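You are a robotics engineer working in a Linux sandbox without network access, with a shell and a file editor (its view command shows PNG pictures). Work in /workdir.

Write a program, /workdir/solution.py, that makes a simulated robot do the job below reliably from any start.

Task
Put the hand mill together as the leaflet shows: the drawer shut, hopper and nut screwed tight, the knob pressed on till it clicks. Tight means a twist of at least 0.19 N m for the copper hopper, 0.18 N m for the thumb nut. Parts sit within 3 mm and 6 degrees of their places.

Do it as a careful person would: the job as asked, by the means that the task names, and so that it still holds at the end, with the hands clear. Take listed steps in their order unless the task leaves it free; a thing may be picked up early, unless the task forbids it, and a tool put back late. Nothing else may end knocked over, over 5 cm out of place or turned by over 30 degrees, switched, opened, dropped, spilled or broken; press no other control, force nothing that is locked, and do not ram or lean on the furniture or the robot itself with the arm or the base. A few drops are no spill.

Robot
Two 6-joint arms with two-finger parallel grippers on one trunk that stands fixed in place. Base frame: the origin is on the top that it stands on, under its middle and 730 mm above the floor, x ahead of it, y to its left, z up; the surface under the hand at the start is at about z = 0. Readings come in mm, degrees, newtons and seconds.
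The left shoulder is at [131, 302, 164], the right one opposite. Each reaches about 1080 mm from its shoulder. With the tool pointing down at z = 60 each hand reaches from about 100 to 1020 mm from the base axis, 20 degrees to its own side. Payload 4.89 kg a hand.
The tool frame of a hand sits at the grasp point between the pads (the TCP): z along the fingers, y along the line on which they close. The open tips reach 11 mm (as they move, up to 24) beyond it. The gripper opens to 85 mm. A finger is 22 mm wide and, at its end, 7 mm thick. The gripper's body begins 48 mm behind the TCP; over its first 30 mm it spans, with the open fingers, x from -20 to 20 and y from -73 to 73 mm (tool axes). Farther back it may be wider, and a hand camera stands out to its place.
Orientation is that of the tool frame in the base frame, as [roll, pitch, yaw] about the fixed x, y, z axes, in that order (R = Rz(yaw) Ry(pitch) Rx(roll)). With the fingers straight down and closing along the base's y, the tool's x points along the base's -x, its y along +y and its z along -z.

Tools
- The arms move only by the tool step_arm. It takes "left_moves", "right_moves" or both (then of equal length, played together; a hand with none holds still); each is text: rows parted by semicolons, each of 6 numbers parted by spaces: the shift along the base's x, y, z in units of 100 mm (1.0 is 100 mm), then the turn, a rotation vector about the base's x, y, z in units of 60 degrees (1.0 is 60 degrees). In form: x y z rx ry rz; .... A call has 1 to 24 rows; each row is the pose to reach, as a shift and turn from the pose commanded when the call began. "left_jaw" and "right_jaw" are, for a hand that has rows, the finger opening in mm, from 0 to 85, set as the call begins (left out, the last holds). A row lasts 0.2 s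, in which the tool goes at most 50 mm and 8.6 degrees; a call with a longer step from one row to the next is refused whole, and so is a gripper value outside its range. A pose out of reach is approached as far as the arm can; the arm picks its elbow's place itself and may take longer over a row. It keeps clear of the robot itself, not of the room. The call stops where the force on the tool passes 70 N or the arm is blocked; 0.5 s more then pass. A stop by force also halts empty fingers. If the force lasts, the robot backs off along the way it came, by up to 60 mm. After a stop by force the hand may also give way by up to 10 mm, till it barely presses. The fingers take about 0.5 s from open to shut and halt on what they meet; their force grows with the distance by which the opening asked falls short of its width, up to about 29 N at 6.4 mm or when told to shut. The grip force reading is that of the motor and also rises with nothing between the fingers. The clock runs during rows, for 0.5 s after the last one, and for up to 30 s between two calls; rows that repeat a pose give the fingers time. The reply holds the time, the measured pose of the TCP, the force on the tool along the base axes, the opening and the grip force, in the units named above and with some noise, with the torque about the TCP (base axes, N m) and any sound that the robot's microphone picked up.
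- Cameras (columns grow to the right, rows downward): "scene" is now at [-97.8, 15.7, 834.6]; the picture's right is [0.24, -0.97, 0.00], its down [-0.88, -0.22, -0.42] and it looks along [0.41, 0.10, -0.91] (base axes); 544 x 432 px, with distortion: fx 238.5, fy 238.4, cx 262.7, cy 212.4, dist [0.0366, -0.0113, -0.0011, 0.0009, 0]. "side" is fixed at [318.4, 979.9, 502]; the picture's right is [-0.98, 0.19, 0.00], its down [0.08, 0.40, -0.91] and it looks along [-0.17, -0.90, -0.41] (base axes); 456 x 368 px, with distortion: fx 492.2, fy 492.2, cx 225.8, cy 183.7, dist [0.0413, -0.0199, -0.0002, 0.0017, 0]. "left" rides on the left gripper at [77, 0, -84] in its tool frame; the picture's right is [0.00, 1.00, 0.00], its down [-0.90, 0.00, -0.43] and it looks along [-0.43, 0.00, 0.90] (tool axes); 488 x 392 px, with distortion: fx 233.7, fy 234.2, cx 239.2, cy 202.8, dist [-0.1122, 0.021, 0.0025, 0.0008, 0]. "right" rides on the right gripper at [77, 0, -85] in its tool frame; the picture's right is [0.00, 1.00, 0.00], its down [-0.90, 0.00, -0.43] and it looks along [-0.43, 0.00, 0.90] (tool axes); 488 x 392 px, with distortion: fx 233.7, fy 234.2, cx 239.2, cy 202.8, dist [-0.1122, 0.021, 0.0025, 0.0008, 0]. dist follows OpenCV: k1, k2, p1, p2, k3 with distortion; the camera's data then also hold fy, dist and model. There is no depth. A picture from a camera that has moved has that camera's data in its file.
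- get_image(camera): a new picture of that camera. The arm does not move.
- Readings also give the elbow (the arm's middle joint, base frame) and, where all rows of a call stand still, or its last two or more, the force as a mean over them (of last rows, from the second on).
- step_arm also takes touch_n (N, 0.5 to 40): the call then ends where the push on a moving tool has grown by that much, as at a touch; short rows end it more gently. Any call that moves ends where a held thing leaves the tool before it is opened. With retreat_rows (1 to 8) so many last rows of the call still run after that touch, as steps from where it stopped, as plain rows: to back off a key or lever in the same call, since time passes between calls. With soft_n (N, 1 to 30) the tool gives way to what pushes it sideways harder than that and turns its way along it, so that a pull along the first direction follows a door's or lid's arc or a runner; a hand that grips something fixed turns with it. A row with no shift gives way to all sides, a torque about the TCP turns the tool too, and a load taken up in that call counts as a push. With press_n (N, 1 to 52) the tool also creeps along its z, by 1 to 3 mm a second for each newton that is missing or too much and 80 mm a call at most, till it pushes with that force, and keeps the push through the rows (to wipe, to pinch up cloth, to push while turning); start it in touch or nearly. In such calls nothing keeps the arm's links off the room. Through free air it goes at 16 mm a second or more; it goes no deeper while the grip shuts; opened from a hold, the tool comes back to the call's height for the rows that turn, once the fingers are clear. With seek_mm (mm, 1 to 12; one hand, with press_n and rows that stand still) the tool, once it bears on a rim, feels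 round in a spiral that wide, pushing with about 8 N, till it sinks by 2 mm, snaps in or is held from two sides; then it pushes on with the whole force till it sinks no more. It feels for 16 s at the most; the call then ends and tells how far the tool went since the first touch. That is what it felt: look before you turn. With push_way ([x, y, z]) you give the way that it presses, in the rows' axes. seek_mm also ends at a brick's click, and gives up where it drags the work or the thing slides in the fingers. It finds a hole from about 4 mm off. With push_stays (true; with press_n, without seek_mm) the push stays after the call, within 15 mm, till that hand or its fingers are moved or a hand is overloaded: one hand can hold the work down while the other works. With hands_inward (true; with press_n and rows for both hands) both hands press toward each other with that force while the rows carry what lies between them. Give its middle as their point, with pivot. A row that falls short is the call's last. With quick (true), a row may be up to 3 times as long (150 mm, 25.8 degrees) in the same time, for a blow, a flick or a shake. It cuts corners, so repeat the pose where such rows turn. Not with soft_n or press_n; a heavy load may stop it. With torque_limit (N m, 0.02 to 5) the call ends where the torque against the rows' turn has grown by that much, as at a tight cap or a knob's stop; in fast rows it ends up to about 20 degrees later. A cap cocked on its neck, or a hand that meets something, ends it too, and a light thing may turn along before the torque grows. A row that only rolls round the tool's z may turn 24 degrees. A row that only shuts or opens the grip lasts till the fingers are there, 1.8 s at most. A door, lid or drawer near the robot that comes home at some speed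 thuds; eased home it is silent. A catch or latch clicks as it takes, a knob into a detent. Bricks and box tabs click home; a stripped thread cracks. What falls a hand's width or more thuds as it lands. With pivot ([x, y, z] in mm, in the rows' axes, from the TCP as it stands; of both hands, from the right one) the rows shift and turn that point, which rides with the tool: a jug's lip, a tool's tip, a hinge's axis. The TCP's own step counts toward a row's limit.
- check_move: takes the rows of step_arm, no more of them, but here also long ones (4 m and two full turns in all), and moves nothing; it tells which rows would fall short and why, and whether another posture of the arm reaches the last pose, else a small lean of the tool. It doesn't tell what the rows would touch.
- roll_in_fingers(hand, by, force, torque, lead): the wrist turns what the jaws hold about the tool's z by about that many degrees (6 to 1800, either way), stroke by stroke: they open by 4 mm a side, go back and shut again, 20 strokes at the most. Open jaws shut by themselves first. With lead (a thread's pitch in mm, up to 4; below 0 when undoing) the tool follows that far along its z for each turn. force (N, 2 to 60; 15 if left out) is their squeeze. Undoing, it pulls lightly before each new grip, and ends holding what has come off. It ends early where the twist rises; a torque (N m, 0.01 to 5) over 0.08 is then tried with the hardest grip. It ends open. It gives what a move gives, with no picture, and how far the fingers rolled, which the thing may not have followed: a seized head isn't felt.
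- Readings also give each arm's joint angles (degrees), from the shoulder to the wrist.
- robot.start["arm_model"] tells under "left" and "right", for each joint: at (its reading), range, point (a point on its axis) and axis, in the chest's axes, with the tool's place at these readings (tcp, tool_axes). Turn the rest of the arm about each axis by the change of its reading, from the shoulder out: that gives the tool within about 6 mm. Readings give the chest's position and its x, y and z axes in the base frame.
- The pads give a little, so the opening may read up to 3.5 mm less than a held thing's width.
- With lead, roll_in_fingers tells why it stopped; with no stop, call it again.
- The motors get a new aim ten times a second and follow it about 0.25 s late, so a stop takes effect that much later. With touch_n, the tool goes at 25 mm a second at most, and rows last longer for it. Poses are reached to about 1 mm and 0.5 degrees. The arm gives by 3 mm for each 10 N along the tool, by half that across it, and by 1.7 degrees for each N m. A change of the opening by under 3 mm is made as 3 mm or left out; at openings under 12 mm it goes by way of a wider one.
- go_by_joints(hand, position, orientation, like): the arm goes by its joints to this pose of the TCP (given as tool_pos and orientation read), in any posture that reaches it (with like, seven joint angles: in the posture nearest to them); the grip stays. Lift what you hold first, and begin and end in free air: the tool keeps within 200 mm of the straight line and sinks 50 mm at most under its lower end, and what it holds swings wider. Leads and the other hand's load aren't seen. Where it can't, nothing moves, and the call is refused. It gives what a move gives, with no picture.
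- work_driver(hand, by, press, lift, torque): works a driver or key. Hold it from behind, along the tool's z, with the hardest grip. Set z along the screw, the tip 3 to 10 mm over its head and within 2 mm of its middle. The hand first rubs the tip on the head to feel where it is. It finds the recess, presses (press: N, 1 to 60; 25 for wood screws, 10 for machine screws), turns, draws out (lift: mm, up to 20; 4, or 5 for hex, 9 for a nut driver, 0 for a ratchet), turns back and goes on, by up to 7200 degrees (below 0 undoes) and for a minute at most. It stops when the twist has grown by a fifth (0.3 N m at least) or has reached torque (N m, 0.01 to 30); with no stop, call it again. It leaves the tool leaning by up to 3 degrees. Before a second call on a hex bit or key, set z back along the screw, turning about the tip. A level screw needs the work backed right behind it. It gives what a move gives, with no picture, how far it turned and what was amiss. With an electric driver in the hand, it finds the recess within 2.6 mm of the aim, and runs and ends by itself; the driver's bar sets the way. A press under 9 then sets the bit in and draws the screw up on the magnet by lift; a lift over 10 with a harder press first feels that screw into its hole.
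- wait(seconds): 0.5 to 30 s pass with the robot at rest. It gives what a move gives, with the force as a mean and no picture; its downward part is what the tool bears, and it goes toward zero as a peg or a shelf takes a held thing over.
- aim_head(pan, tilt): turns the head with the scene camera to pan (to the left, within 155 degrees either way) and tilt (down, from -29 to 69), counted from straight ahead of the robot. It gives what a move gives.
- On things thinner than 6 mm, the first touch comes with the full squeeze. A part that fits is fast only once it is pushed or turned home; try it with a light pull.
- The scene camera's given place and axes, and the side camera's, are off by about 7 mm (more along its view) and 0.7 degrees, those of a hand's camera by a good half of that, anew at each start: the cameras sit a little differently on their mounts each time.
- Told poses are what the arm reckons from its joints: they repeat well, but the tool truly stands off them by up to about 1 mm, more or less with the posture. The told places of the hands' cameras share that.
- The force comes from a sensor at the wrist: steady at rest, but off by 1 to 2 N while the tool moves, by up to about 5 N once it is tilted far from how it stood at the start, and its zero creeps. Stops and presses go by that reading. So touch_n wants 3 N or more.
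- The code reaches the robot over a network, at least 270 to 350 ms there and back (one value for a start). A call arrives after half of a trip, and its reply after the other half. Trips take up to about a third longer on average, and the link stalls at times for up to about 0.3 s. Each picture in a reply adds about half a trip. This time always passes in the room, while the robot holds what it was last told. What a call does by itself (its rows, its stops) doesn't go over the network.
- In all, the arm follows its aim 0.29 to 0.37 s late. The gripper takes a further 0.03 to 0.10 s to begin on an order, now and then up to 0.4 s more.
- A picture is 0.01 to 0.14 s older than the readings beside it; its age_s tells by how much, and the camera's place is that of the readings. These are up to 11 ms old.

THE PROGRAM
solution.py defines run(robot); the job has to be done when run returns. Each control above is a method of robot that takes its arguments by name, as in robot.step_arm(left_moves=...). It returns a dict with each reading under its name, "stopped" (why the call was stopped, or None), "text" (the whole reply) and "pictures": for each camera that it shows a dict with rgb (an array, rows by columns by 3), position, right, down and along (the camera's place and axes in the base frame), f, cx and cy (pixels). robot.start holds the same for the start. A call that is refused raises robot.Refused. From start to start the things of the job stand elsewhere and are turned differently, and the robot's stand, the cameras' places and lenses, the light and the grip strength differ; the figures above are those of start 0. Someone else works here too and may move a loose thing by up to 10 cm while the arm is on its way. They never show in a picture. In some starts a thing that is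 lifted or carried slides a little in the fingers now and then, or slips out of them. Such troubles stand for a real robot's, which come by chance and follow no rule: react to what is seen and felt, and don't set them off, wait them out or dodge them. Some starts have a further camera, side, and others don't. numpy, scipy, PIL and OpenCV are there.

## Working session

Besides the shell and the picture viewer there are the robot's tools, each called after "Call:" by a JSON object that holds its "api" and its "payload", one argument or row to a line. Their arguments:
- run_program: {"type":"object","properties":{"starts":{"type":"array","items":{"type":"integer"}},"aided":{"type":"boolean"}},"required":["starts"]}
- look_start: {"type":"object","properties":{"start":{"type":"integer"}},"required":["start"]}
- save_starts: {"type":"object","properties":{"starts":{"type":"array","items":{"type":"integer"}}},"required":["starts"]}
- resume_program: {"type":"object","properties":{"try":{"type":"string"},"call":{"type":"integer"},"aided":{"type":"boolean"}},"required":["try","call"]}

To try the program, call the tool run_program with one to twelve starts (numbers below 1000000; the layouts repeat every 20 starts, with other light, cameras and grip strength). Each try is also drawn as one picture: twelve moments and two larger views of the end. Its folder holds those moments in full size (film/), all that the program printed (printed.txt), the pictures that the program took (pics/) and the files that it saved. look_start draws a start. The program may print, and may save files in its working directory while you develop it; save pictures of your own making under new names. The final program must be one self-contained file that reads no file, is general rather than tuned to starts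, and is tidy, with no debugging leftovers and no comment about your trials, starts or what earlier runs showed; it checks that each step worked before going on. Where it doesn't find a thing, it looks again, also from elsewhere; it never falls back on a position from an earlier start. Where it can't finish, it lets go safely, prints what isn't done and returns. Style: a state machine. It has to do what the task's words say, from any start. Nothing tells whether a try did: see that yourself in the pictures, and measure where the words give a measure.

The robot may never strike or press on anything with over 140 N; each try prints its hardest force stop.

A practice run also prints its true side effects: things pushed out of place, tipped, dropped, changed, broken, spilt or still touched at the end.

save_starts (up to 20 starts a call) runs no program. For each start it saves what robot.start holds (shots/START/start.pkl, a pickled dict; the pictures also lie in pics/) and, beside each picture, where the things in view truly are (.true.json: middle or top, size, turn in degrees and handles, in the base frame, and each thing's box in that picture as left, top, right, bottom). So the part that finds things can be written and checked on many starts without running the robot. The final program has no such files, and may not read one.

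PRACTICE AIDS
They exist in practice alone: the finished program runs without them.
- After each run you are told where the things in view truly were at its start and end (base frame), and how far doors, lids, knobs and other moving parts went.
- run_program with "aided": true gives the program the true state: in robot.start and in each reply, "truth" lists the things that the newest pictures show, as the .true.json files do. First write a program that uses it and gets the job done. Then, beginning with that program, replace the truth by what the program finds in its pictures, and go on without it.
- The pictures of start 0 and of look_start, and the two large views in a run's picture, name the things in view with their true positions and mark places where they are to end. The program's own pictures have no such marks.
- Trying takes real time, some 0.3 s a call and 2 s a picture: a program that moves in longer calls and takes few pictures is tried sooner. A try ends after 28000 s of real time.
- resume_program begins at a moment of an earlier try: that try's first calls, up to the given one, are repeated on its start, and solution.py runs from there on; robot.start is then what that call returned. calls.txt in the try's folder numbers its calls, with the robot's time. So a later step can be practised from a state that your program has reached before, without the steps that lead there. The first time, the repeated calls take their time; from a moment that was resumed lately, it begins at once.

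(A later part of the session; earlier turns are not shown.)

```bash
cd /workdir && ls -la . src dev && wc -l src/*.py dev/*.py
```

```text
.:
total 96
drwxr-xr-x  8 agent agent  4096 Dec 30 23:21 .
drwxr-xr-x 22 root  root   4096 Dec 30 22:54 ..
drwxr-xr-x  2 agent agent  4096 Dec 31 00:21 dev
drwxr-xr-x  2 agent agent  4096 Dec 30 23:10 pics
drwxr-xr-x 23 agent agent  4096 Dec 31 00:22 runs
drwxr-xr-x 21 agent agent  4096 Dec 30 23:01 shots
-rw-r--r--  1 agent agent 55356 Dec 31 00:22 solution.py
drwxr-xr-x  2 agent agent  4096 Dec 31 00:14 src
drwxr-xr-x  3 agent agent  4096 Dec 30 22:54 start0
-rw-r--r--  1 agent agent   523 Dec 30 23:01 tt.py

dev:
total 116
drwxr-xr-x 2 agent agent 4096 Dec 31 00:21 .
drwxr-xr-x 8 agent agent 4096 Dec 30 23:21 ..
-rw-r--r-- 1 agent agent 4001 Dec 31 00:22 aid.py
-rw-r--r-- 1 agent agent 2362 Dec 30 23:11 ba.py
-rw-r--r-- 1 agent agent 3933 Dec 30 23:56 base.py
-rw-r--r-- 1 agent agent  239 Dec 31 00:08 build.py
-rw-r--r-- 1 agent agent 3540 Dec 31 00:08 const9.py
-rw-r--r-- 1 agent agent  651 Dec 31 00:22 exp.py
-rw-r--r-- 1 agent agent  699 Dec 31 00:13 fake.py
-rw-r--r-- 1 agent agent  782 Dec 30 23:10 geo.py
-rw-r--r-- 1 agent agent 1114 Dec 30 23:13 load.py
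-rw-r--r-- 1 agent agent 1243 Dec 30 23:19 m9.pkl
-rw-r--r-- 1 agent agent 1243 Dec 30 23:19 m9_1.6.pkl
-rw-r--r-- 1 agent agent 1243 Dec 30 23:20 m9_1.pkl
-rw-r--r-- 1 agent agent 1010 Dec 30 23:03 mont.py
-rw-r--r-- 1 agent agent 1149 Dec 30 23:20 o1
-rw-r--r-- 1 agent agent 1014 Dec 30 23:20 o2
-rw-r--r-- 1 agent agent 1736 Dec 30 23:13 shapefit.py
-rw-r--r-- 1 agent agent 1459 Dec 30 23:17 t1.py
-rw-r--r-- 1 agent agent  666 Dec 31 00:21 t10.py
-rw-r--r-- 1 agent agent  999 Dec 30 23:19 t1b.py
-rw-r--r-- 1 agent agent  412 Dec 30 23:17 t2.py
-rw-r--r-- 1 agent agent 2722 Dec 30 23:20 t3.py
-rw-r--r-- 1 agent agent 1507 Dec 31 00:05 t4.py
-rw-r--r-- 1 agent agent  919 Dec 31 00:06 t5.py
-rw-r--r-- 1 agent agent  847 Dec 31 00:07 t6.py
-rw-r--r-- 1 agent agent  794 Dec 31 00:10 t7.py
-rw-r--r-- 1 agent agent  683 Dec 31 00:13 t8.py
-rw-r--r-- 1 agent agent  932 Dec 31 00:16 t9.py

src:
total 72
drwxr-xr-x 2 agent agent 4096 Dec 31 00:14 .
drwxr-xr-x 8 agent agent 4096 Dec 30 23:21 ..
-rw-r--r-- 1 agent agent 2330 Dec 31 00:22 10_geometry.py
-rw-r--r-- 1 agent agent  322 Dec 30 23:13 15_stuff.py
-rw-r--r-- 1 agent agent 9501 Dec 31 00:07 20_shapes.py
-rw-r--r-- 1 agent agent 4553 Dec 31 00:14 25_parts.py
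-rw-r--r-- 1 agent agent 7574 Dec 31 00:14 30_robot.py
-rw-r--r-- 1 agent agent 9327 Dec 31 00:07 40_vision.py
-rw-r--r-- 1 agent agent 9521 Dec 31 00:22 50_motion.py
-rw-r--r-- 1 agent agent 4016 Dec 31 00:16 60_grasps.py
   95 src/10_geometry.py
    4 src/15_stuff.py
  198 src/20_shapes.py
   70 src/25_parts.py
  133 src/30_robot.py
  189 src/40_vision.py
  203 src/50_motion.py
   91 src/60_grasps.py
   65 dev/aid.py
   41 dev/ba.py
   68 dev/base.py
    4 dev/build.py
    2 dev/const9.py
   10 dev/exp.py
   14 dev/fake.py
   14 dev/geo.py
   21 dev/load.py
   21 dev/mont.py
   33 dev/shapefit.py
   22 dev/t1.py
   11 dev/t10.py
   17 dev/t1b.py
    4 dev/t2.py
   31 dev/t3.py
   31 dev/t4.py
   12 dev/t5.py
   15 dev/t6.py
   13 dev/t7.py
   10 dev/t8.py
   20 dev/t9.py
 1462 total
```

```bash
cd /workdir && cat src/10_geometry.py src/15_stuff.py src/20_shapes.py src/25_parts.py
```

```text
import contextlib
import copy
import functools
import itertools
from dataclasses import dataclass

import cv2
import numpy as np
from scipy import ndimage
from scipy.spatial.transform import Rotation

# ======================================================================================
# Geometry. Lengths are in mm, angles in degrees, poses are 4 x 4 matrices.
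# ======================================================================================

X, Y, Z = np.eye(3)


def unit(v):
    v = np.asarray(v, float)
    return v / np.maximum(np.linalg.norm(v, axis=-1, keepdims=True), 1e-12)


def norm(v):
    return float(np.linalg.norm(v))


def shift(x, y=None, z=None):
    """A pure translation, from a vector or from three numbers."""
    T = np.eye(4)
    T[:3, 3] = x if y is None else (x, y, z)
    return T


def turn(vector):
    """A pure rotation, from a rotation vector."""
    T = np.eye(4)
    T[:3, :3] = cv2.Rodrigues(np.radians(np.asarray(vector, float)))[0]
    return T


def turn_about(point, vector):
    return shift(point) @ turn(vector) @ shift(-np.asarray(point, float))


def turn_vector(T):
    return np.degrees(Rotation.from_matrix(T[:3, :3]).as_rotvec())


def frame(origin, z, x):
    """The pose with this z axis whose x axis lies nearest to x."""
    z = unit(z)
    y = np.cross(z, x)
    y = unit(y if norm(y) > 1e-6 else np.cross(z, np.roll(z, 1) + 0.1))
    T = shift(origin)
    T[:3, :3] = np.column_stack([np.cross(y, z), y, z])
    return T


def inverse(T):
    out = np.eye(4)
    out[:3, :3] = T[:3, :3].T
    out[:3, 3] = -T[:3, :3].T @ T[:3, 3]
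    return out


def carry(T, points):
    return np.asarray(points, float) @ T[:3, :3].T + T[:3, 3]


def place_of(T):
    return T[:3, 3].copy()


def heading(degrees):
    return np.array([np.cos(np.radians(degrees)), np.sin(np.radians(degrees)), 0.0])


def bearing(v):
    return float(np.degrees(np.arctan2(v[1], v[0])))


def angle_between(a, b):
    return float(np.degrees(np.arccos(np.clip(unit(a) @ unit(b), -1, 1))))


def wrapped(angle, period=360.0):
    return (angle + period / 2) % period - period / 2


def blend(A, B, share):
    """The pose that lies this share of the way from A to B."""
    T = turn(turn_vector(B @ inverse(A)) * share) @ A
    T[:3, 3] = A[:3, 3] + (B[:3, 3] - A[:3, 3]) * share
    return T
# Materials, as (warmth, lightness). Warmth is (red - blue) / (red + blue).
BRASS, COPPER, RED, WALNUT, BEECH = (0.8, 0.5), (0.65, 0.3), (0.6, 0.3), (0.45, 0.3), (0.42, 0.5)
BRISTLE, BLACK, CERAMIC, STEEL, PAPER = (0.2, 0.12), (0.0, 0.08), (0.0, 0.8), (0.0, 0.45), (0.0, 0.85)
BLUE, BACKDROP = (-0.15, 0.55), (-0.05, 0.5)
# ======================================================================================
# Solids. Each gives its edges as seen from an eye, meets rays and tells distances.
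# ======================================================================================

class Solid:
    """Base of the primitives: `at` is its pose in the model, `stuff` its material."""

    def __init__(self, stuff, at):
        self.stuff = stuff
        self.at = np.eye(4) if at is None else at
        self.back = inverse(self.at)

    def moved(self, T):
        other = copy.copy(self)
        Solid.__init__(other, self.stuff, T @ self.at)
        return other

    def edges(self, eye, spacing):
        """Points, tangents, outward directions and 'is an outline' of the edges facing the eye."""
        eye = carry(self.back, eye)
        points, tangents, first, second = self.creases(spacing)
        sight = unit(eye - points)
        a, b = (sight * first).sum(1), (sight * second).sum(1)
        keep = np.maximum(a, b) > 0.02
        found = [(points[keep], tangents[keep], unit(first + second)[keep], np.minimum(a, b)[keep] < 0.02)]
        points, tangents, outward, outline = map(np.concatenate, zip(*found, *self.limbs(eye, spacing)))
        R = self.at[:3, :3]
        return carry(self.at, points), tangents @ R.T, outward @ R.T, outline

    def limbs(self, eye, spacing):
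        return []

    def depth(self, eye, rays):
        """How far each ray goes before it meets the solid; infinite where it misses."""
        with np.errstate(divide='ignore', invalid='ignore'):
            return self.own_depth(carry(self.back, eye), rays @ self.at[:3, :3])

    def gap(self, points):
        """Distance of points from the surface, negative inside."""
        return self.own_gap(carry(self.back, points))


class Box(Solid):
    def __init__(self, stuff, xs, ys, zs, at=None):
        super().__init__(stuff, at)
        self.low, self.high = np.array([xs, ys, zs], float).T
        self.cache = {}

    def creases(self, spacing):
        if spacing not in self.cache:
            rows, ends, axes = [], (self.low, self.high), np.eye(3)
            for k, i, j in itertools.product(range(3), (0, 1), (0, 1)):
                a, b = (k + 1) % 3, (k + 2) % 3
                length = self.high[k] - self.low[k]
                n = max(1, round(length / spacing))
                start = axes[a] * ends[i][a] + axes[b] * ends[j][b] + axes[k] * self.low[k]
                points = start + np.outer((np.arange(n) + 0.5) / n * length, axes[k])
                rows.append([points] + [np.tile(v, (n, 1)) for v in
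                                        (axes[k], axes[a] * (2 * i - 1), axes[b] * (2 * j - 1))])
            self.cache[spacing] = [np.concatenate(column) for column in zip(*rows)]
        return self.cache[spacing]

    def own_depth(self, eye, rays):
        a, b = (self.low - eye) / rays, (self.high - eye) / rays
        enter, leave = np.minimum(a, b).max(1), np.maximum(a, b).min(1)
        return np.where((enter <= leave) & (enter > 0), enter, np.inf)

    def own_gap(self, points):
        out = np.maximum(self.low - points, points - self.high)
        return np.linalg.norm(np.maximum(out, 0), axis=-1) + np.minimum(out.max(-1), 0)


class Lathe(Solid):
    """A solid of revolution about z. Its closed profile of (r, z) runs anticlockwise."""

    def __init__(self, stuff, profile, at=None):
        super().__init__(stuff, at)
        self.a = np.array(profile, float)
        self.d = np.roll(self.a, -1, 0) - self.a
        self.normal = unit(self.d[:, ::-1] * (1, -1))
        self.real = (self.a[:, 0] > 0) | (self.d[:, 0] != 0)
        self.cache = {}

    def creases(self, spacing):
        if spacing not in self.cache:
            rows = []
            for (r, z), after, before in zip(self.a, self.normal, np.roll(self.normal, 1, 0)):
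                if r > 0:
                    n = max(8, round(2 * np.pi * r / spacing))
                    phi = (np.arange(n) + 0.5) * 2 * np.pi / n
                    out = np.column_stack([np.cos(phi), np.sin(phi), np.zeros(n)])
                    rows.append([out * r + Z * z, np.cross(Z, out),
                                 out * before[0] + Z * before[1], out * after[0] + Z * after[1]])
            self.cache[spacing] = [np.concatenate(column) for column in zip(*rows)]
        return self.cache[spacing]

    def limbs(self, eye, spacing):
        reach, phi, found = np.hypot(eye[0], eye[1]) + 1e-9, bearing(eye), []
        for (r, z), (dr, dz), (nr, nz) in zip(self.a, self.d, self.normal):
            cosine = (r * nr - (eye[2] - z) * nz) / (reach * nr) if nr > 0.01 else 1
            if abs(cosine) < 1:
                n = max(1, round(np.hypot(dr, dz) / spacing))
                s = (np.arange(n)[:, None] + 0.5) / n
                for side in (-1, 1):
                    out = heading(phi + side * np.degrees(np.arccos(cosine)))
                    found.append((out * (r + s * dr) + Z * (z + s * dz), np.tile(unit(out * dr + Z * dz), (n, 1)),
                                  np.tile(out * nr + Z * nz, (n, 1)), np.ones(n, bool)))
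        return found

    def own_depth(self, eye, rays):
        (r, z), (dr, dz) = self.a[self.real].T, self.d[self.real].T
        flat, up = dz == 0, rays[:, 2:]
        aa, ab, bb = (rays[:, :2] ** 2).sum(1)[:, None], rays[:, :2] @ eye[:2, None], eye[:2] @ eye[:2]
        t = (z[flat] - eye[2]) / up
        s = (np.sqrt(aa * t * t + 2 * ab * t + bb) - r[flat]) / dr[flat]
        hits = [np.where((s >= 0) & (s <= 1) & (t > 0), t, np.inf)]
        r, z, dr, dz = r[~flat], z[~flat], dr[~flat], dz[~flat]
        c, m = r + dr / dz * (eye[2] - z), dr / dz * up
        A, B = aa - m * m, ab - c * m
        root = np.sqrt(B * B - A * (bb - c * c))
        for t in ((-B - root) / A, (-B + root) / A):
            s = (eye[2] + t * up - z) / dz
            hits.append(np.where((s >= 0) & (s <= 1) & (t > 0), t, np.inf))
        return np.hstack(hits).min(1)

    def own_gap(self, points):
        a, d = self.a[self.real], self.d[self.real]
        r, z = np.hypot(points[..., :1], points[..., 1:2]) - a[:, 0], points[..., 2:] - a[:, 1]
        s = np.clip((r * d[:, 0] + z * d[:, 1]) / (d ** 2).sum(1), 0, 1)
        distance = np.hypot(r - s * d[:, 0], z - s * d[:, 1]).min(-1)
        crossed = ((z < 0) != (z < d[:, 1])) & ((r * d[:, 1] - z * d[:, 0]) * d[:, 1] < 0)
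        return np.where(crossed.sum(-1) % 2 == 1, -distance, distance)


def rod(stuff, radius, z0, z1, at=None):
    return Lathe(stuff, [(0, z0), (radius, z0), (radius, z1), (0, z1)], at)


def tube(stuff, inner, outer, z0, z1, at=None):
    return Lathe(stuff, [(inner, z0), (outer, z0), (outer, z1), (inner, z1)], at)


class Model:
    """A rigid thing made of solids."""

    def __init__(self, *solids):
        self.solids = solids
        self.stuffs = np.array([s.stuff for s in solids] + [BACKDROP])
        self.hull = np.concatenate([carry(s.at, s.creases(3)[0]) for s in solids])
        self.low, self.high = self.hull.min(0), self.hull.max(0)
        self.middle = (self.low + self.high) / 2
        self.radius = np.linalg.norm(self.hull - self.middle, axis=1).max()

    def gap_within(self, points, reach):
        """Like gap, but only exact up to `reach`, which makes it quick."""
        gaps = np.maximum(self.low - points, points - self.high).max(-1)
        near = gaps < reach
        if near.any():
            gaps[near] = self.gap(points[near])
        return gaps

    def cast(self, eye, rays):
        """Depth of each ray, and the number of the solid that it meets (-1 for none)."""
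        depths = np.array([s.depth(eye, rays) for s in self.solids])
        nearest = depths.min(0)
        return nearest, np.where(np.isfinite(nearest), depths.argmin(0), -1)

    def gap(self, points):
        return np.min([s.gap(points) for s in self.solids], axis=0)

    def contour(self, eye, spacing):
        """Visible edge points with tangents, outward directions, weights and both sides' stuffs."""
        points, tangents, outward, outline = map(np.concatenate, zip(*(s.edges(eye, spacing) for s in self.solids)))
        sight = points - eye
        distance = np.linalg.norm(sight, axis=1)
        across = unit(np.cross(sight, tangents))
        across *= np.where((across * outward).sum(1) < 0, -1, 1)[:, None]
        (inner, own), (outer, behind) = (self.cast(eye, unit(sight + side * 0.25 * across)) for side in (-1, 1))
        seen = (own >= 0) & (inner > distance - np.where(outline, 15, 3.5)) & (outer > distance - 1.5)
        step = outer > inner + 2.5
        inside, outside = self.stuffs[own], self.stuffs[behind]
        unlike = (inside != outside).any(1)
        kept = seen & np.where(outline, step | unlike, ~step & (unlike | (self.gap(points + 0.3 * outward) > 0.1)))
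        weight = np.where(unlike, 1.0, np.where(outline, 0.5, 0.2))
        return [a[kept] for a in (points, tangents, across, weight, inside, outside)]


def joined(*placed):
    """One model from (model, pose) pairs."""
    return Model(*(solid.moved(T) for model, T in placed for solid in model.solids))


def distance(a, A, b, B, reach=15.0):
    """The least distance between two placed models, up to `reach`."""
    if norm(carry(A, a.middle) - carry(B, b.middle)) > a.radius + b.radius + reach:
        return reach
    T = inverse(B) @ A
    return min(b.gap_within(carry(T, a.hull), reach).min(), a.gap_within(carry(inverse(T), b.hull), reach).min(), reach)
# ======================================================================================
# The things on the table. A part's frame has its origin under its axis, and z up as in the mill.
# ======================================================================================

BOARD_TOP = 12.0
BOARD = Model(Box(BLUE, (-130, 130), (-310, 310), (0, BOARD_TOP)))
LEAFLET = Model(Box(PAPER, (0, 2), (-210, 210), (0, 297), shift(0, 0, 6) @ turn(30 * Y)))   # origin: under its foot
EASEL = Model(Box(PAPER, (0, 120), (-210, 210), (-8, 299), shift(0, 0, 6) @ turn(30 * Y)))   # with what props it up

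SOCKET = np.array([66.0, -30.0, 12.0])
STAND = Model(Box(BLACK, (-79, 79), (-99, 69), (0, 12)), Box(WALNUT, (-49.4, 49.4), (-49.6, 51.3), (46.3, 61.7)),
              Box(WALNUT, (-47.7, -29.3), (-49.8, 49.8), (12, 46.3)),
              Box(WALNUT, (29.3, 47.7), (-49.8, 49.8), (12, 46.3)),
              Box(WALNUT, (-29.3, 29.3), (45, 49.8), (12, 46.3)),
              tube(BLACK, 16.5, 31.8, 61.7, 68), tube(BRASS, 23, 26, 68, 75.5),
              tube(BLACK, 7.75, 11.4, 0, 21, shift(SOCKET)))
DRAWER = Model(Box(BEECH, (-26.5, -23.8), (-36.2, 55), (0, 31.8)), Box(BEECH, (23.8, 26.5), (-36.2, 55), (0, 31.8)),
               Box(BEECH, (-23.8, 23.8), (52.3, 55), (0, 31.8)), Box(BEECH, (-23.8, 23.8), (-36.2, 52.3), (0, 3)),
               Box(BEECH, (-30.2, 30.2), (-41.7, -36.2), (0, 34.4)),
               Lathe(BRASS, [(0, 0), (4, 0), (4, 6), (7.4, 6), (7.4, 20), (0, 20)], shift(0, -41.7, 17.6) @ turn(90 * X)))
SPINDLE = Model(Lathe(STEEL, [(0, 0), (15.9, 0), (15.9, 3.4), (6.1, 27.2), (6.1, 82), (0, 82)]),
                Box(STEEL, (-3.6, 3.6), (-3.6, 3.6), (82, 99.5)), rod(STEEL, 2.8, 99.5, 110))
RING = Model(tube(CERAMIC, 17, 22.5, 0, 24))
HOPPER = Model(tube(COPPER, 26.4, 29, 0, 60))
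LID = Model(Lathe(WALNUT, [(6.5, 0), (25.8, 0), (25.8, 6), (28.8, 6), (28.8, 17.8), (6.5, 17.8)]))
COLLAR = Model(tube(BRASS, 5.3, 15.9, 0, 9.5))
CRANK_PIN = np.array([80.0, 0.0, 9.0])
CRANK = Model(Box(RED, (-11, -4), (-11, 11), (0, 9)), Box(RED, (4, 11), (-11, 11), (0, 9)),
              Box(RED, (-4, 4), (-11, -4), (0, 9)), Box(RED, (-4, 4), (4, 11), (0, 9)),
              Box(RED, (11, 87), (-7, 7), (0, 9)), rod(STEEL, 3, 0, 12, shift(CRANK_PIN)))
NUT = Model(Lathe(BRASS, [(0, 11), (3.3, 11), (3.3, 0), (13, 0), (13, 13), (8, 16.5), (0, 16.5)]))
KNOB = Model(Lathe(BEECH, [(0, 13), (3.3, 13), (3.3, 0), (10.5, 0), (10.5, 13), (13.5, 17), (14, 27), (8, 31.5), (0, 31.5)]))
BRUSH = Model(rod(BEECH, 6.9, 0, 49.5), rod(STEEL, 7.1, 49.5, 57.8),
              Lathe(BRISTLE, [(0, 57.8), (7, 57.8), (9.2, 75), (0, 75)]))


@dataclass(frozen=True, eq=False)
class Part:
    name: str
    model: Model
    seat: np.ndarray      # its pose in the stand's frame
    entry: np.ndarray     # from the seat to where it is free of the mill, in the stand's frame
    band: tuple           # the pads meet it at this width, between these heights
    holds: tuple          # points of its middle plane to take it by
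    rests: tuple          # the turns in which it can lie on a flat top, upright first
    leans: tuple = (0, 60)   # least and most lean of the hand that sets it in
    round: bool = True


def about_y(*angles):
    return tuple(Y * angle for angle in angles)


def heights(*zs):
    return tuple(Z * z for z in zs)


PARTS = {part.name: part for part in (
    Part('drawer', DRAWER, turn(Z * 0) @ shift(0, -13.6, 12), Y * -96, (53, 0, 31.8), ((0, -20, 18), (0, -8, 18)),
         (Y * 0, Y * 90, Y * -90, X * -90, Y * 180), (0, 40), round=False),
    Part('spindle', SPINDLE, shift(0, 0, 62), Z * 14, (12.2, 28, 82), heights(62, 50), about_y(0, 97)),
    Part('ring', RING, shift(0, 0, 68), Z * 104, (45, 0, 24), heights(18, 13), about_y(0, 90)),
    Part('hopper', HOPPER, shift(0, 0, 68), Z * 104, (58, 0, 60), heights(52, 40, 30, 10), about_y(0, 90, 180), (0, 0)),
    Part('lid', LID, shift(0, 0, 122), Z * 50, (57.6, 6, 17.8), heights(13), about_y(0, 90, 180), (0, 20)),
    Part('collar', COLLAR, shift(0, 0, 142), Z * 30, (31.8, 0, 9.5), heights(5.5), about_y(0, 90), (0, 10)),
    Part('crank', CRANK, shift(0, 0, 152), Z * 20, (22, 0, 9), heights(5), (X * 0, X * 90, X * -90, X * 180),
         (0, 10), round=False),
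    Part('nut', NUT, shift(0, 0, 161), Z * 11, (26, 0, 13), heights(7), about_y(0, 90, 180), (0, 0)),
    Part('knob', KNOB, shift(CRANK_PIN + Z * 152), Z * 12, (28, 17, 27), heights(22), about_y(0, 81, 180), (0, 0)),
    Part('brush', BRUSH, shift(SOCKET), Z * 21, (13.8, 0, 57), heights(44, 36), about_y(0, 88)))}
```

```bash
cd /workdir && cat src/30_robot.py src/40_vision.py
```

```text
# ======================================================================================
# The robot's own shape: grippers, arms and the head's pole.
# ======================================================================================

CAMERA_PLACE = np.array([77.0, 0.0, -84.0])   # of a hand's camera, in its tool frame
CAMERA_SIGHT = np.array([-0.428, 0.0, 0.904])
PAD_LENGTH = 37.5


def fingertip(gap):
    """How far the fingertips reach beyond the TCP at this opening."""
    return np.sqrt(57.5 ** 2 - (gap / 2 - 5.5) ** 2) - 33.5


def link(a, b, half_width, half_depth):
    """A bar of the finger linkage between two (y, z) points."""
    a, b = np.r_[0, a], np.r_[0, b]
    return Box(BLACK, (-half_width, half_width), (-half_depth, half_depth),
               (-half_depth, norm(b - a) + half_depth), frame(a, b - a, X))


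@functools.lru_cache(64)
def gripper(gap):
    """The hand with its camera, in the tool frame, at an opening of whole mm."""
    tip, half = fingertip(gap), gap / 2
    swing = np.arcsin((half - 5.5) / 57.5)
    knuckle = np.array([30.6, -83.5]) + 31.7 * np.array([np.cos(0.58 - swing), np.sin(0.58 - swing)])
    solids = [rod(BLACK, 38, -142, -94), Box(BLACK, (-20, 20), (-42, 42), (-96, -70)),
              Box(BLACK, (-20, 20), (-22, 22), (-70, -52)), Box(BLACK, (66, 98), (-14, 14), (-110, -78)),
              Box(BLACK, (30, 70), (-8, 8), (-124, -96)), Box(BLACK, (-56, -26), (-22, 22), (-118, -78))]
    for side in (-1, 1):
        flip = np.array([side, 1])
        inner, outer = (half + 7.5, tip - 44.5) * flip, (half + 25.5, tip - 51) * flip
        solids += [Box(BLACK, (-11, 11), sorted((side * half, side * (half + 7.5))), (tip - PAD_LENGTH, tip)),
                   link((13.2, -77.5) * flip, inner, 19.5, 6), link(knuckle * flip, outer, 14, 6),
                   link((30.6, -83.5) * flip, knuckle * flip, 14, 6),
                   link((half + 11, tip - 38) * flip, outer, 13.5, 5),
                   link((half + 8.5, tip - 8) * flip, (half + 11.5, tip - 38) * flip, 8.5, 3.5)]
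    return Model(*solids)


POLE = Model(rod(BLACK, 47, 0, 42), Box(BLACK, (-45, 45), (-30, 30), (42, 80)), Box(BLACK, (-90, 80), (-25, 25), (80, 112)),
             Box(BLACK, (-20, 20), (-16, 16), (108, 760)), Box(BLACK, (-170, 40), (-90, 90), (760, 900)))

HAND_BALLS = np.array([(0, 0, -120, 42), (0, 0, -80, 44), (84, 0, -95, 26), (52, 0, -112, 24), (-48, 0, -91, 30)]
                      + [(0, side * y, z, r) for side in (-1, 1) for y, z, r in
                         ((52, -82, 24), (52, -48, 28), (20, -45, 26), (44, -18, 19), (44, 6, 17),
                          (16, -14, 19), (16, 12, 17))], float)


class Linkage:
    """One arm's kinematics. Postures are its six joint angles; the left arm mirrors the right."""

    # The links as rows of balls: first and last point of the skeleton, radius and number of balls.
    LINKS = [(0, 1, 72, 2), (2, 3, 60, 3), (3, 4, 52, 9), (4, 5, 57, 3), (5, 6, 42, 9), (6, 7, 42, 4),
             (7, 8, 42, 3), (8, 9, 42, 3)]

    def __init__(self, description, chest, side):
        self.side = side
        points = carry(chest, description['point'])[[0, 1, 3, 4, 5, 6]]
        self.base, self.limits = points[0], np.array(description['range'])[[0, 1, 3, 4, 5, 6]]
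        across = unit(points[1] - points[0])
        steps = np.diff(points, axis=0)
        self.offsets = steps[:4] @ across
        self.upper, self.fore = np.linalg.norm(steps[1:3] - np.outer(self.offsets[1:3], across), axis=1)
        self.wrist = norm(steps[4]) / np.sqrt(2)
        self.hand = self.wrist + norm(carry(chest, description['tcp']) - points[5])
        self.owner = np.repeat(np.arange(len(self.LINKS) + 1), [n for *_, n in self.LINKS] + [len(HAND_BALLS)])
        self.radii = np.r_[np.array([r for _, _, r, _ in self.LINKS])[self.owner[:-len(HAND_BALLS)]], HAND_BALLS[:, 3]]

    def skeleton(self, postures):
        """For each posture the points along the arm and the tool's pose."""
        pan, lift, elbow, pitch, bend, roll = np.radians(np.atleast_2d(postures)).T[:, :, None]
        ahead = X * np.cos(pan) + Y * np.sin(pan) * self.side
        left = np.cross(Z, ahead)
        across = left * self.side
        upper, fore, wrist = (ahead * np.sin(a) + Z * np.cos(a)
                              for a in (lift, lift + elbow, lift + elbow - pitch + np.pi / 2))
        z = across * np.cos(bend) + np.cross(left, wrist) * np.sin(bend)
        x = -wrist * np.cos(roll) - np.cross(z, wrist) * np.sin(roll) * self.side
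        start = self.base + 0 * ahead
        steps = [across * self.offsets[0], upper * self.upper, across * self.offsets[1], fore * self.fore,
                 across * self.offsets[3], wrist * self.wrist, z * self.wrist]
        points = np.stack([start * (1, 1, 0) + 20 * Z, start - 60 * Z] + list(itertools.accumulate([start] + steps)), 1)
        poses = np.tile(np.eye(4), (len(z), 1, 1))
        poses[:, :3] = np.stack([x, np.cross(z, x), z, points[:, -2] + z * self.hand], 2)
        return points, poses

    def poses(self, postures):
        return self.skeleton(postures)[1]

    def balls(self, postures):
        """For each posture the middles of the balls that cover the arm, and the tool's pose."""
        points, poses = self.skeleton(postures)
        rows = [points[:, a, None] + np.linspace(0, 1, n)[:, None] * (points[:, b] - points[:, a])[:, None]
                for a, b, _, n in self.LINKS]
        return np.concatenate(rows + [carry_all(poses, HAND_BALLS[:, :3])], 1), poses

    def posture(self, T):
        """The elbow-up posture for a tool pose; None where there is none away from limits and singularities."""
        x, z = T[:3, 0], T[:3, 2]
        centre, offset = place_of(T) - z * self.hand - self.base, self.offsets.sum()
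        if norm(centre[:2]) < offset + 40:
            return None
        pan = bearing(centre) - self.side * np.degrees(np.arcsin(offset / norm(centre[:2])))
        ahead, left = heading(pan), heading(pan + 90)
        wrist = unit(np.cross(z, left))
        u, v = (centre - wrist * self.wrist) @ ahead, (centre - wrist * self.wrist) @ Z
        cosine = (u * u + v * v - self.upper ** 2 - self.fore ** 2) / (2 * self.upper * self.fore)
        if not -1 < cosine < 0.96 or abs(z @ left) > 0.93:
            return None
        elbow = np.arccos(cosine)
        lift = np.arctan2(u, v) - np.arctan2(self.fore * np.sin(elbow), self.upper + self.fore * cosine)
        q = np.degrees([np.radians(pan * self.side), lift, elbow, lift + elbow + np.arctan2(wrist[2], wrist @ ahead),
                        np.arccos(z @ left * self.side), np.arctan2(np.cross(x, wrist) @ z, -x @ wrist) * self.side])
        return q if ((q > self.limits[:, 0] + 3) & (q < self.limits[:, 1] - 3)).all() else None

    def own_room(self, balls):
        """The least distance between the arm's far and near links, for each posture."""
        least = np.inf
        for far, near in ((self.owner >= 5, self.owner <= 2), (self.owner == 8, self.owner == 4)):
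            least = np.minimum(least, ball_gap(balls[:, far], self.radii[far], balls[:, near], self.radii[near]))
        return least


def carry_all(poses, points):
    return points @ poses[:, :3, :3].transpose(0, 2, 1) + poses[:, None, :3, 3]


def ball_gap(a, a_radii, b, b_radii):
    """The least distance between two sets of balls, for each posture."""
    squares = (a * a).sum(-1)[..., None] + (b * b).sum(-1)[..., None, :] - 2 * a @ np.swapaxes(b, -1, -2)
    return (np.sqrt(np.maximum(squares, 0)) - a_radii[:, None] - b_radii).min((-1, -2))
# ======================================================================================
# Vision: models are laid over pictures and moved until their edges meet the pictures'.
# ======================================================================================

class View:
    """A picture with its camera.

    `mount` is a correction that all pictures of a camera share; `screens` are the (model, pose)
    pairs that stood in its sight when it was taken.
    """

    def __init__(self, picture, mount, screens=()):
        self.rgb = cv2.GaussianBlur(np.float32(picture['rgb']), (0, 0), 0.5)
        self.height, self.width = self.rgb.shape[:2]
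        self.focal = np.array([picture['f'], picture.get('fy', picture['f'])])
        self.centre = np.array([picture['cx'], picture['cy']])
        self.lens = np.array(picture.get('dist', np.zeros(5)), float)
        self.told = frame(picture['position'], picture['along'], picture['right'])
        self.mount = mount
        self.screens = list(screens)

    @property
    def pose(self):
        return self.told @ self.mount

    @property
    def eye(self):
        return place_of(self.pose)

    def pixels(self, local):
        """Pixels of points given in the camera's own frame."""
        k1, k2, p1, p2, k3 = self.lens
        depth = np.maximum(local[..., 2], 1e-3)
        x, y = np.clip(local[..., 0] / depth, -2, 2), np.clip(local[..., 1] / depth, -2, 2)
        r2 = x * x + y * y
        scale = 1 + r2 * (k1 + r2 * (k2 + r2 * k3))
        scale = np.where(r2 > 3.5, 10, scale)
        bent = np.stack([x * scale + 2 * p1 * x * y + p2 * (r2 + 2 * x * x),
                         y * scale + 2 * p2 * x * y + p1 * (r2 + 2 * y * y)], -1)
        return bent * self.focal + self.centre

    def project(self, points):
        return self.pixels(carry(inverse(self.pose), points))

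    def rays(self, pixels):
        K = np.array([[self.focal[0], 0, self.centre[0]], [0, self.focal[1], self.centre[1]], [0, 0, 1]])
        flat = cv2.undistortPointsIter(np.float64(pixels).reshape(-1, 1, 2), K, self.lens, None, None, (3, 20, 1e-6))
        return unit(np.insert(flat.reshape(-1, 2), 2, 1, axis=1)) @ self.pose[:3, :3].T

    def on_level(self, pixels, z):
        """Where the pixels' rays meet the level z."""
        rays = self.rays(pixels)
        return self.eye + rays * ((z - self.eye[2]) / np.minimum(rays[:, 2], -1e-3))[:, None]

    def shows(self, pixels, border=2):
        return ((pixels >= border) & (pixels < (self.width - 1 - border, self.height - 1 - border))).all(-1)

    def unblocked(self, points, blockers):
        """Which points the (model, pose) pairs in `blockers` leave in sight."""
        eye, free = self.eye, np.ones(len(points), bool)
        distance = np.linalg.norm(points - eye, axis=1)
        rays = (points - eye) / distance[:, None]
        for model, T in self.screens + list(blockers):
            middle = carry(T, model.middle) - eye
            near = np.flatnonzero(middle @ middle - (rays @ middle) ** 2 < model.radius ** 2)
            if len(near):
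                free[near] &= model.cast(carry(inverse(T), eye), rays[near] @ T[:3, :3])[0] > distance[near] - 1
        return free


def sample(image, pixels):
    pixels = np.float32(pixels)
    return cv2.remap(image, pixels[..., 0], pixels[..., 1], cv2.INTER_LINEAR, borderMode=cv2.BORDER_REPLICATE)


def warmth_of(rgb):
    return (rgb[..., 0] - rgb[..., 2]) / (rgb[..., 0] + rgb[..., 2] + 16)


class Trace:
    """The visible edges of a model at a pose in one view."""

    def __init__(self, view, model, T, blockers=()):
        self.view = view
        pixel = norm(carry(T, model.middle) - view.eye) / view.focal[0]
        spacing = float(np.sqrt(2) ** np.round(2 * np.log2(max(2.2 * pixel, model.radius / 30))))
        found = model.contour(carry(inverse(T), view.eye), spacing)
        points = carry(T, found[0])
        keep = view.shows(view.project(points)) & view.unblocked(points, blockers)
        self.points, self.tangents, self.across, self.weight, inside, outside = (a[keep] for a in found)
        self.contrast = inside - outside

    def matches(self, T, reach):
        """Per edge point: pixel, outward normal, offset of the picture's edge along it, and its merit."""
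        view, L = self.view, inverse(self.view.pose) @ T
        pixels = view.pixels(carry(L, self.points))
        along = unit(view.pixels(carry(L, self.points + 0.1 * self.tangents)) - pixels)
        outward = view.pixels(carry(L, self.points + 0.1 * self.across)) - pixels
        normals = along[:, ::-1] * (1, -1)
        normals *= np.where((outward * normals).sum(1) < 0, -1, 1)[:, None]
        steps = np.arange(-reach - 1.5, reach + 1.6, 0.5)
        lines = pixels[:, None] + steps[:, None] * normals[:, None]
        rgb = sum(sample(view.rgb, lines + side * along[:, None]) for side in (-1, 0, 1)) / 3

        change = rgb[:, :-2] - rgb[:, 2:]
        slope = np.sqrt(change.mean(2) ** 2 + (change[..., 0] - change[..., 2]) ** 2
                        + 4 * (change[..., 1] - change[..., ::2].mean(2)) ** 2)
        left, middle, right = slope[:, 1:-3], slope[:, 2:-2], slope[:, 3:-1]
        inner, outer, steps = rgb[:, :-6], rgb[:, 6:], steps[3:-3]
        strength = middle / ((inner + outer).mean(2) / 2 + 25)
        merit = strength / (strength + EDGE_HALF) * ((middle >= left) & (middle > right))
        merit *= self.agreement(inner, outer) * (view.shows(lines[:, :-6], 1) & view.shows(lines[:, 6:], 1))

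        rows = np.arange(len(pixels))
        best = (merit * np.exp(-0.5 * (steps / reach) ** 2)).argmax(1)
        a, b, c = left[rows, best], middle[rows, best], right[rows, best]
        offset = steps[best] + 0.5 * np.clip(0.5 * (c - a) / np.maximum(2 * b - a - c, 1e-9), -0.5, 0.5)
        return pixels, normals, offset, merit[rows, best]

    def agreement(self, inner, outer):
        """How well the colours on the two sides of an edge suit the materials expected there."""
        warmer, lighter = self.contrast[:, :1], self.contrast[:, 1:]
        by_warmth = np.clip((warmth_of(inner) - warmth_of(outer)) * np.sign(warmer) / 0.1, 0.1, 1)
        by_light = np.where((inner - outer).sum(2) * lighter > 0, 1, 0.3)
        return np.where(abs(warmer) > 0.25, by_warmth, np.where(abs(lighter) > 0.27, by_light, 1))


EDGE_HALF = 0.05  # the edge strength that counts as half an edge


def small_move(x):
    return shift(x[:3]) @ turn(x[3:])


def fit(model, T, views, reaches=(6, 4, 3, 2, 2), stiffness=None, blockers=(), mounts=()):
    """Move a model until its edges lie on the pictures' edges; returns the pose.

    `stiffness` (6 x 6) holds the pose near T: shifts of the model's middle, then turns, in base
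    axes. The camera mounts listed in `mounts` are refined along with it, in place.
    """
    stiffness = np.eye(6) * 1e-3 if stiffness is None else stiffness
    start, size = T, 6 + 6 * len(mounts)
    for reach in reaches:
        traces = [t for t in (Trace(v, model, T, blockers) for v in views) if len(t.points) > 5]
        for _ in range(2):
            found = [t.matches(T, reach) for t in traces]
            middle = carry(T, model.middle)
            blocks = [edge_rows(t, T, middle, m[1], mounts) for t, m in zip(traces, found)]
            if not blocks:
                return T
            J, wanted = np.vstack(blocks), np.concatenate([m[2] for m in found])
            trust = np.concatenate([m[3] ** 2 * t.weight for t, m in zip(traces, found)])
            prior, off = np.eye(size) * 0.02, np.zeros(size)
            prior[:6, :6] = stiffness
            off[:6] = np.r_[middle - carry(start, model.middle), turn_vector(T @ inverse(start))]
            x = np.zeros(size)
            for scale in (reach, reach / 2, reach / 4):
                w = trust / (1 + ((wanted - J @ x) / scale) ** 2) ** 2
                x = np.linalg.solve(J.T @ (J * w[:, None]) + prior, J.T @ (w * wanted) - prior @ off)
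            T = shift(middle) @ small_move(x[:6]) @ shift(-middle) @ T
            for k, mount in enumerate(mounts):
                mount[:] = mount @ small_move(x[6 + 6 * k:12 + 6 * k])
    return T


def edge_rows(trace, T, middle, normals, mounts):
    """How far each edge point moves along its normal, in pixels, per unit of each unknown."""
    view, camera = trace.view, trace.view.pose
    points = carry(T, trace.points)
    local = carry(inverse(camera), points)
    pixels = view.pixels(local)
    slope = np.column_stack([((view.pixels(local + 0.01 * e) - pixels) * normals).sum(1) * 100 for e in (X, Y, Z)])
    pull = slope @ camera[:3, :3].T
    columns = [pull, np.radians(np.cross(points - middle, pull))]
    for mount in mounts:
        columns.append(np.hstack([slope, np.radians(np.cross(local, slope))]) * -float(mount is view.mount))
    return np.hstack(columns)


def edge_score(model, T, views, blockers=()):
    """From 0 to 1: how much of the model's visible edges the pictures show where they should be."""
    got = total = 0.0
    for view in views:
        trace = Trace(view, model, T, blockers)
        if len(trace.points) > 5:
            _, _, offset, merit = trace.matches(T, 2)
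            got += trace.weight @ (merit * np.exp(-0.5 * (offset / 0.8) ** 2))
            total += trace.weight.sum()
    return got / (total + 5)
```

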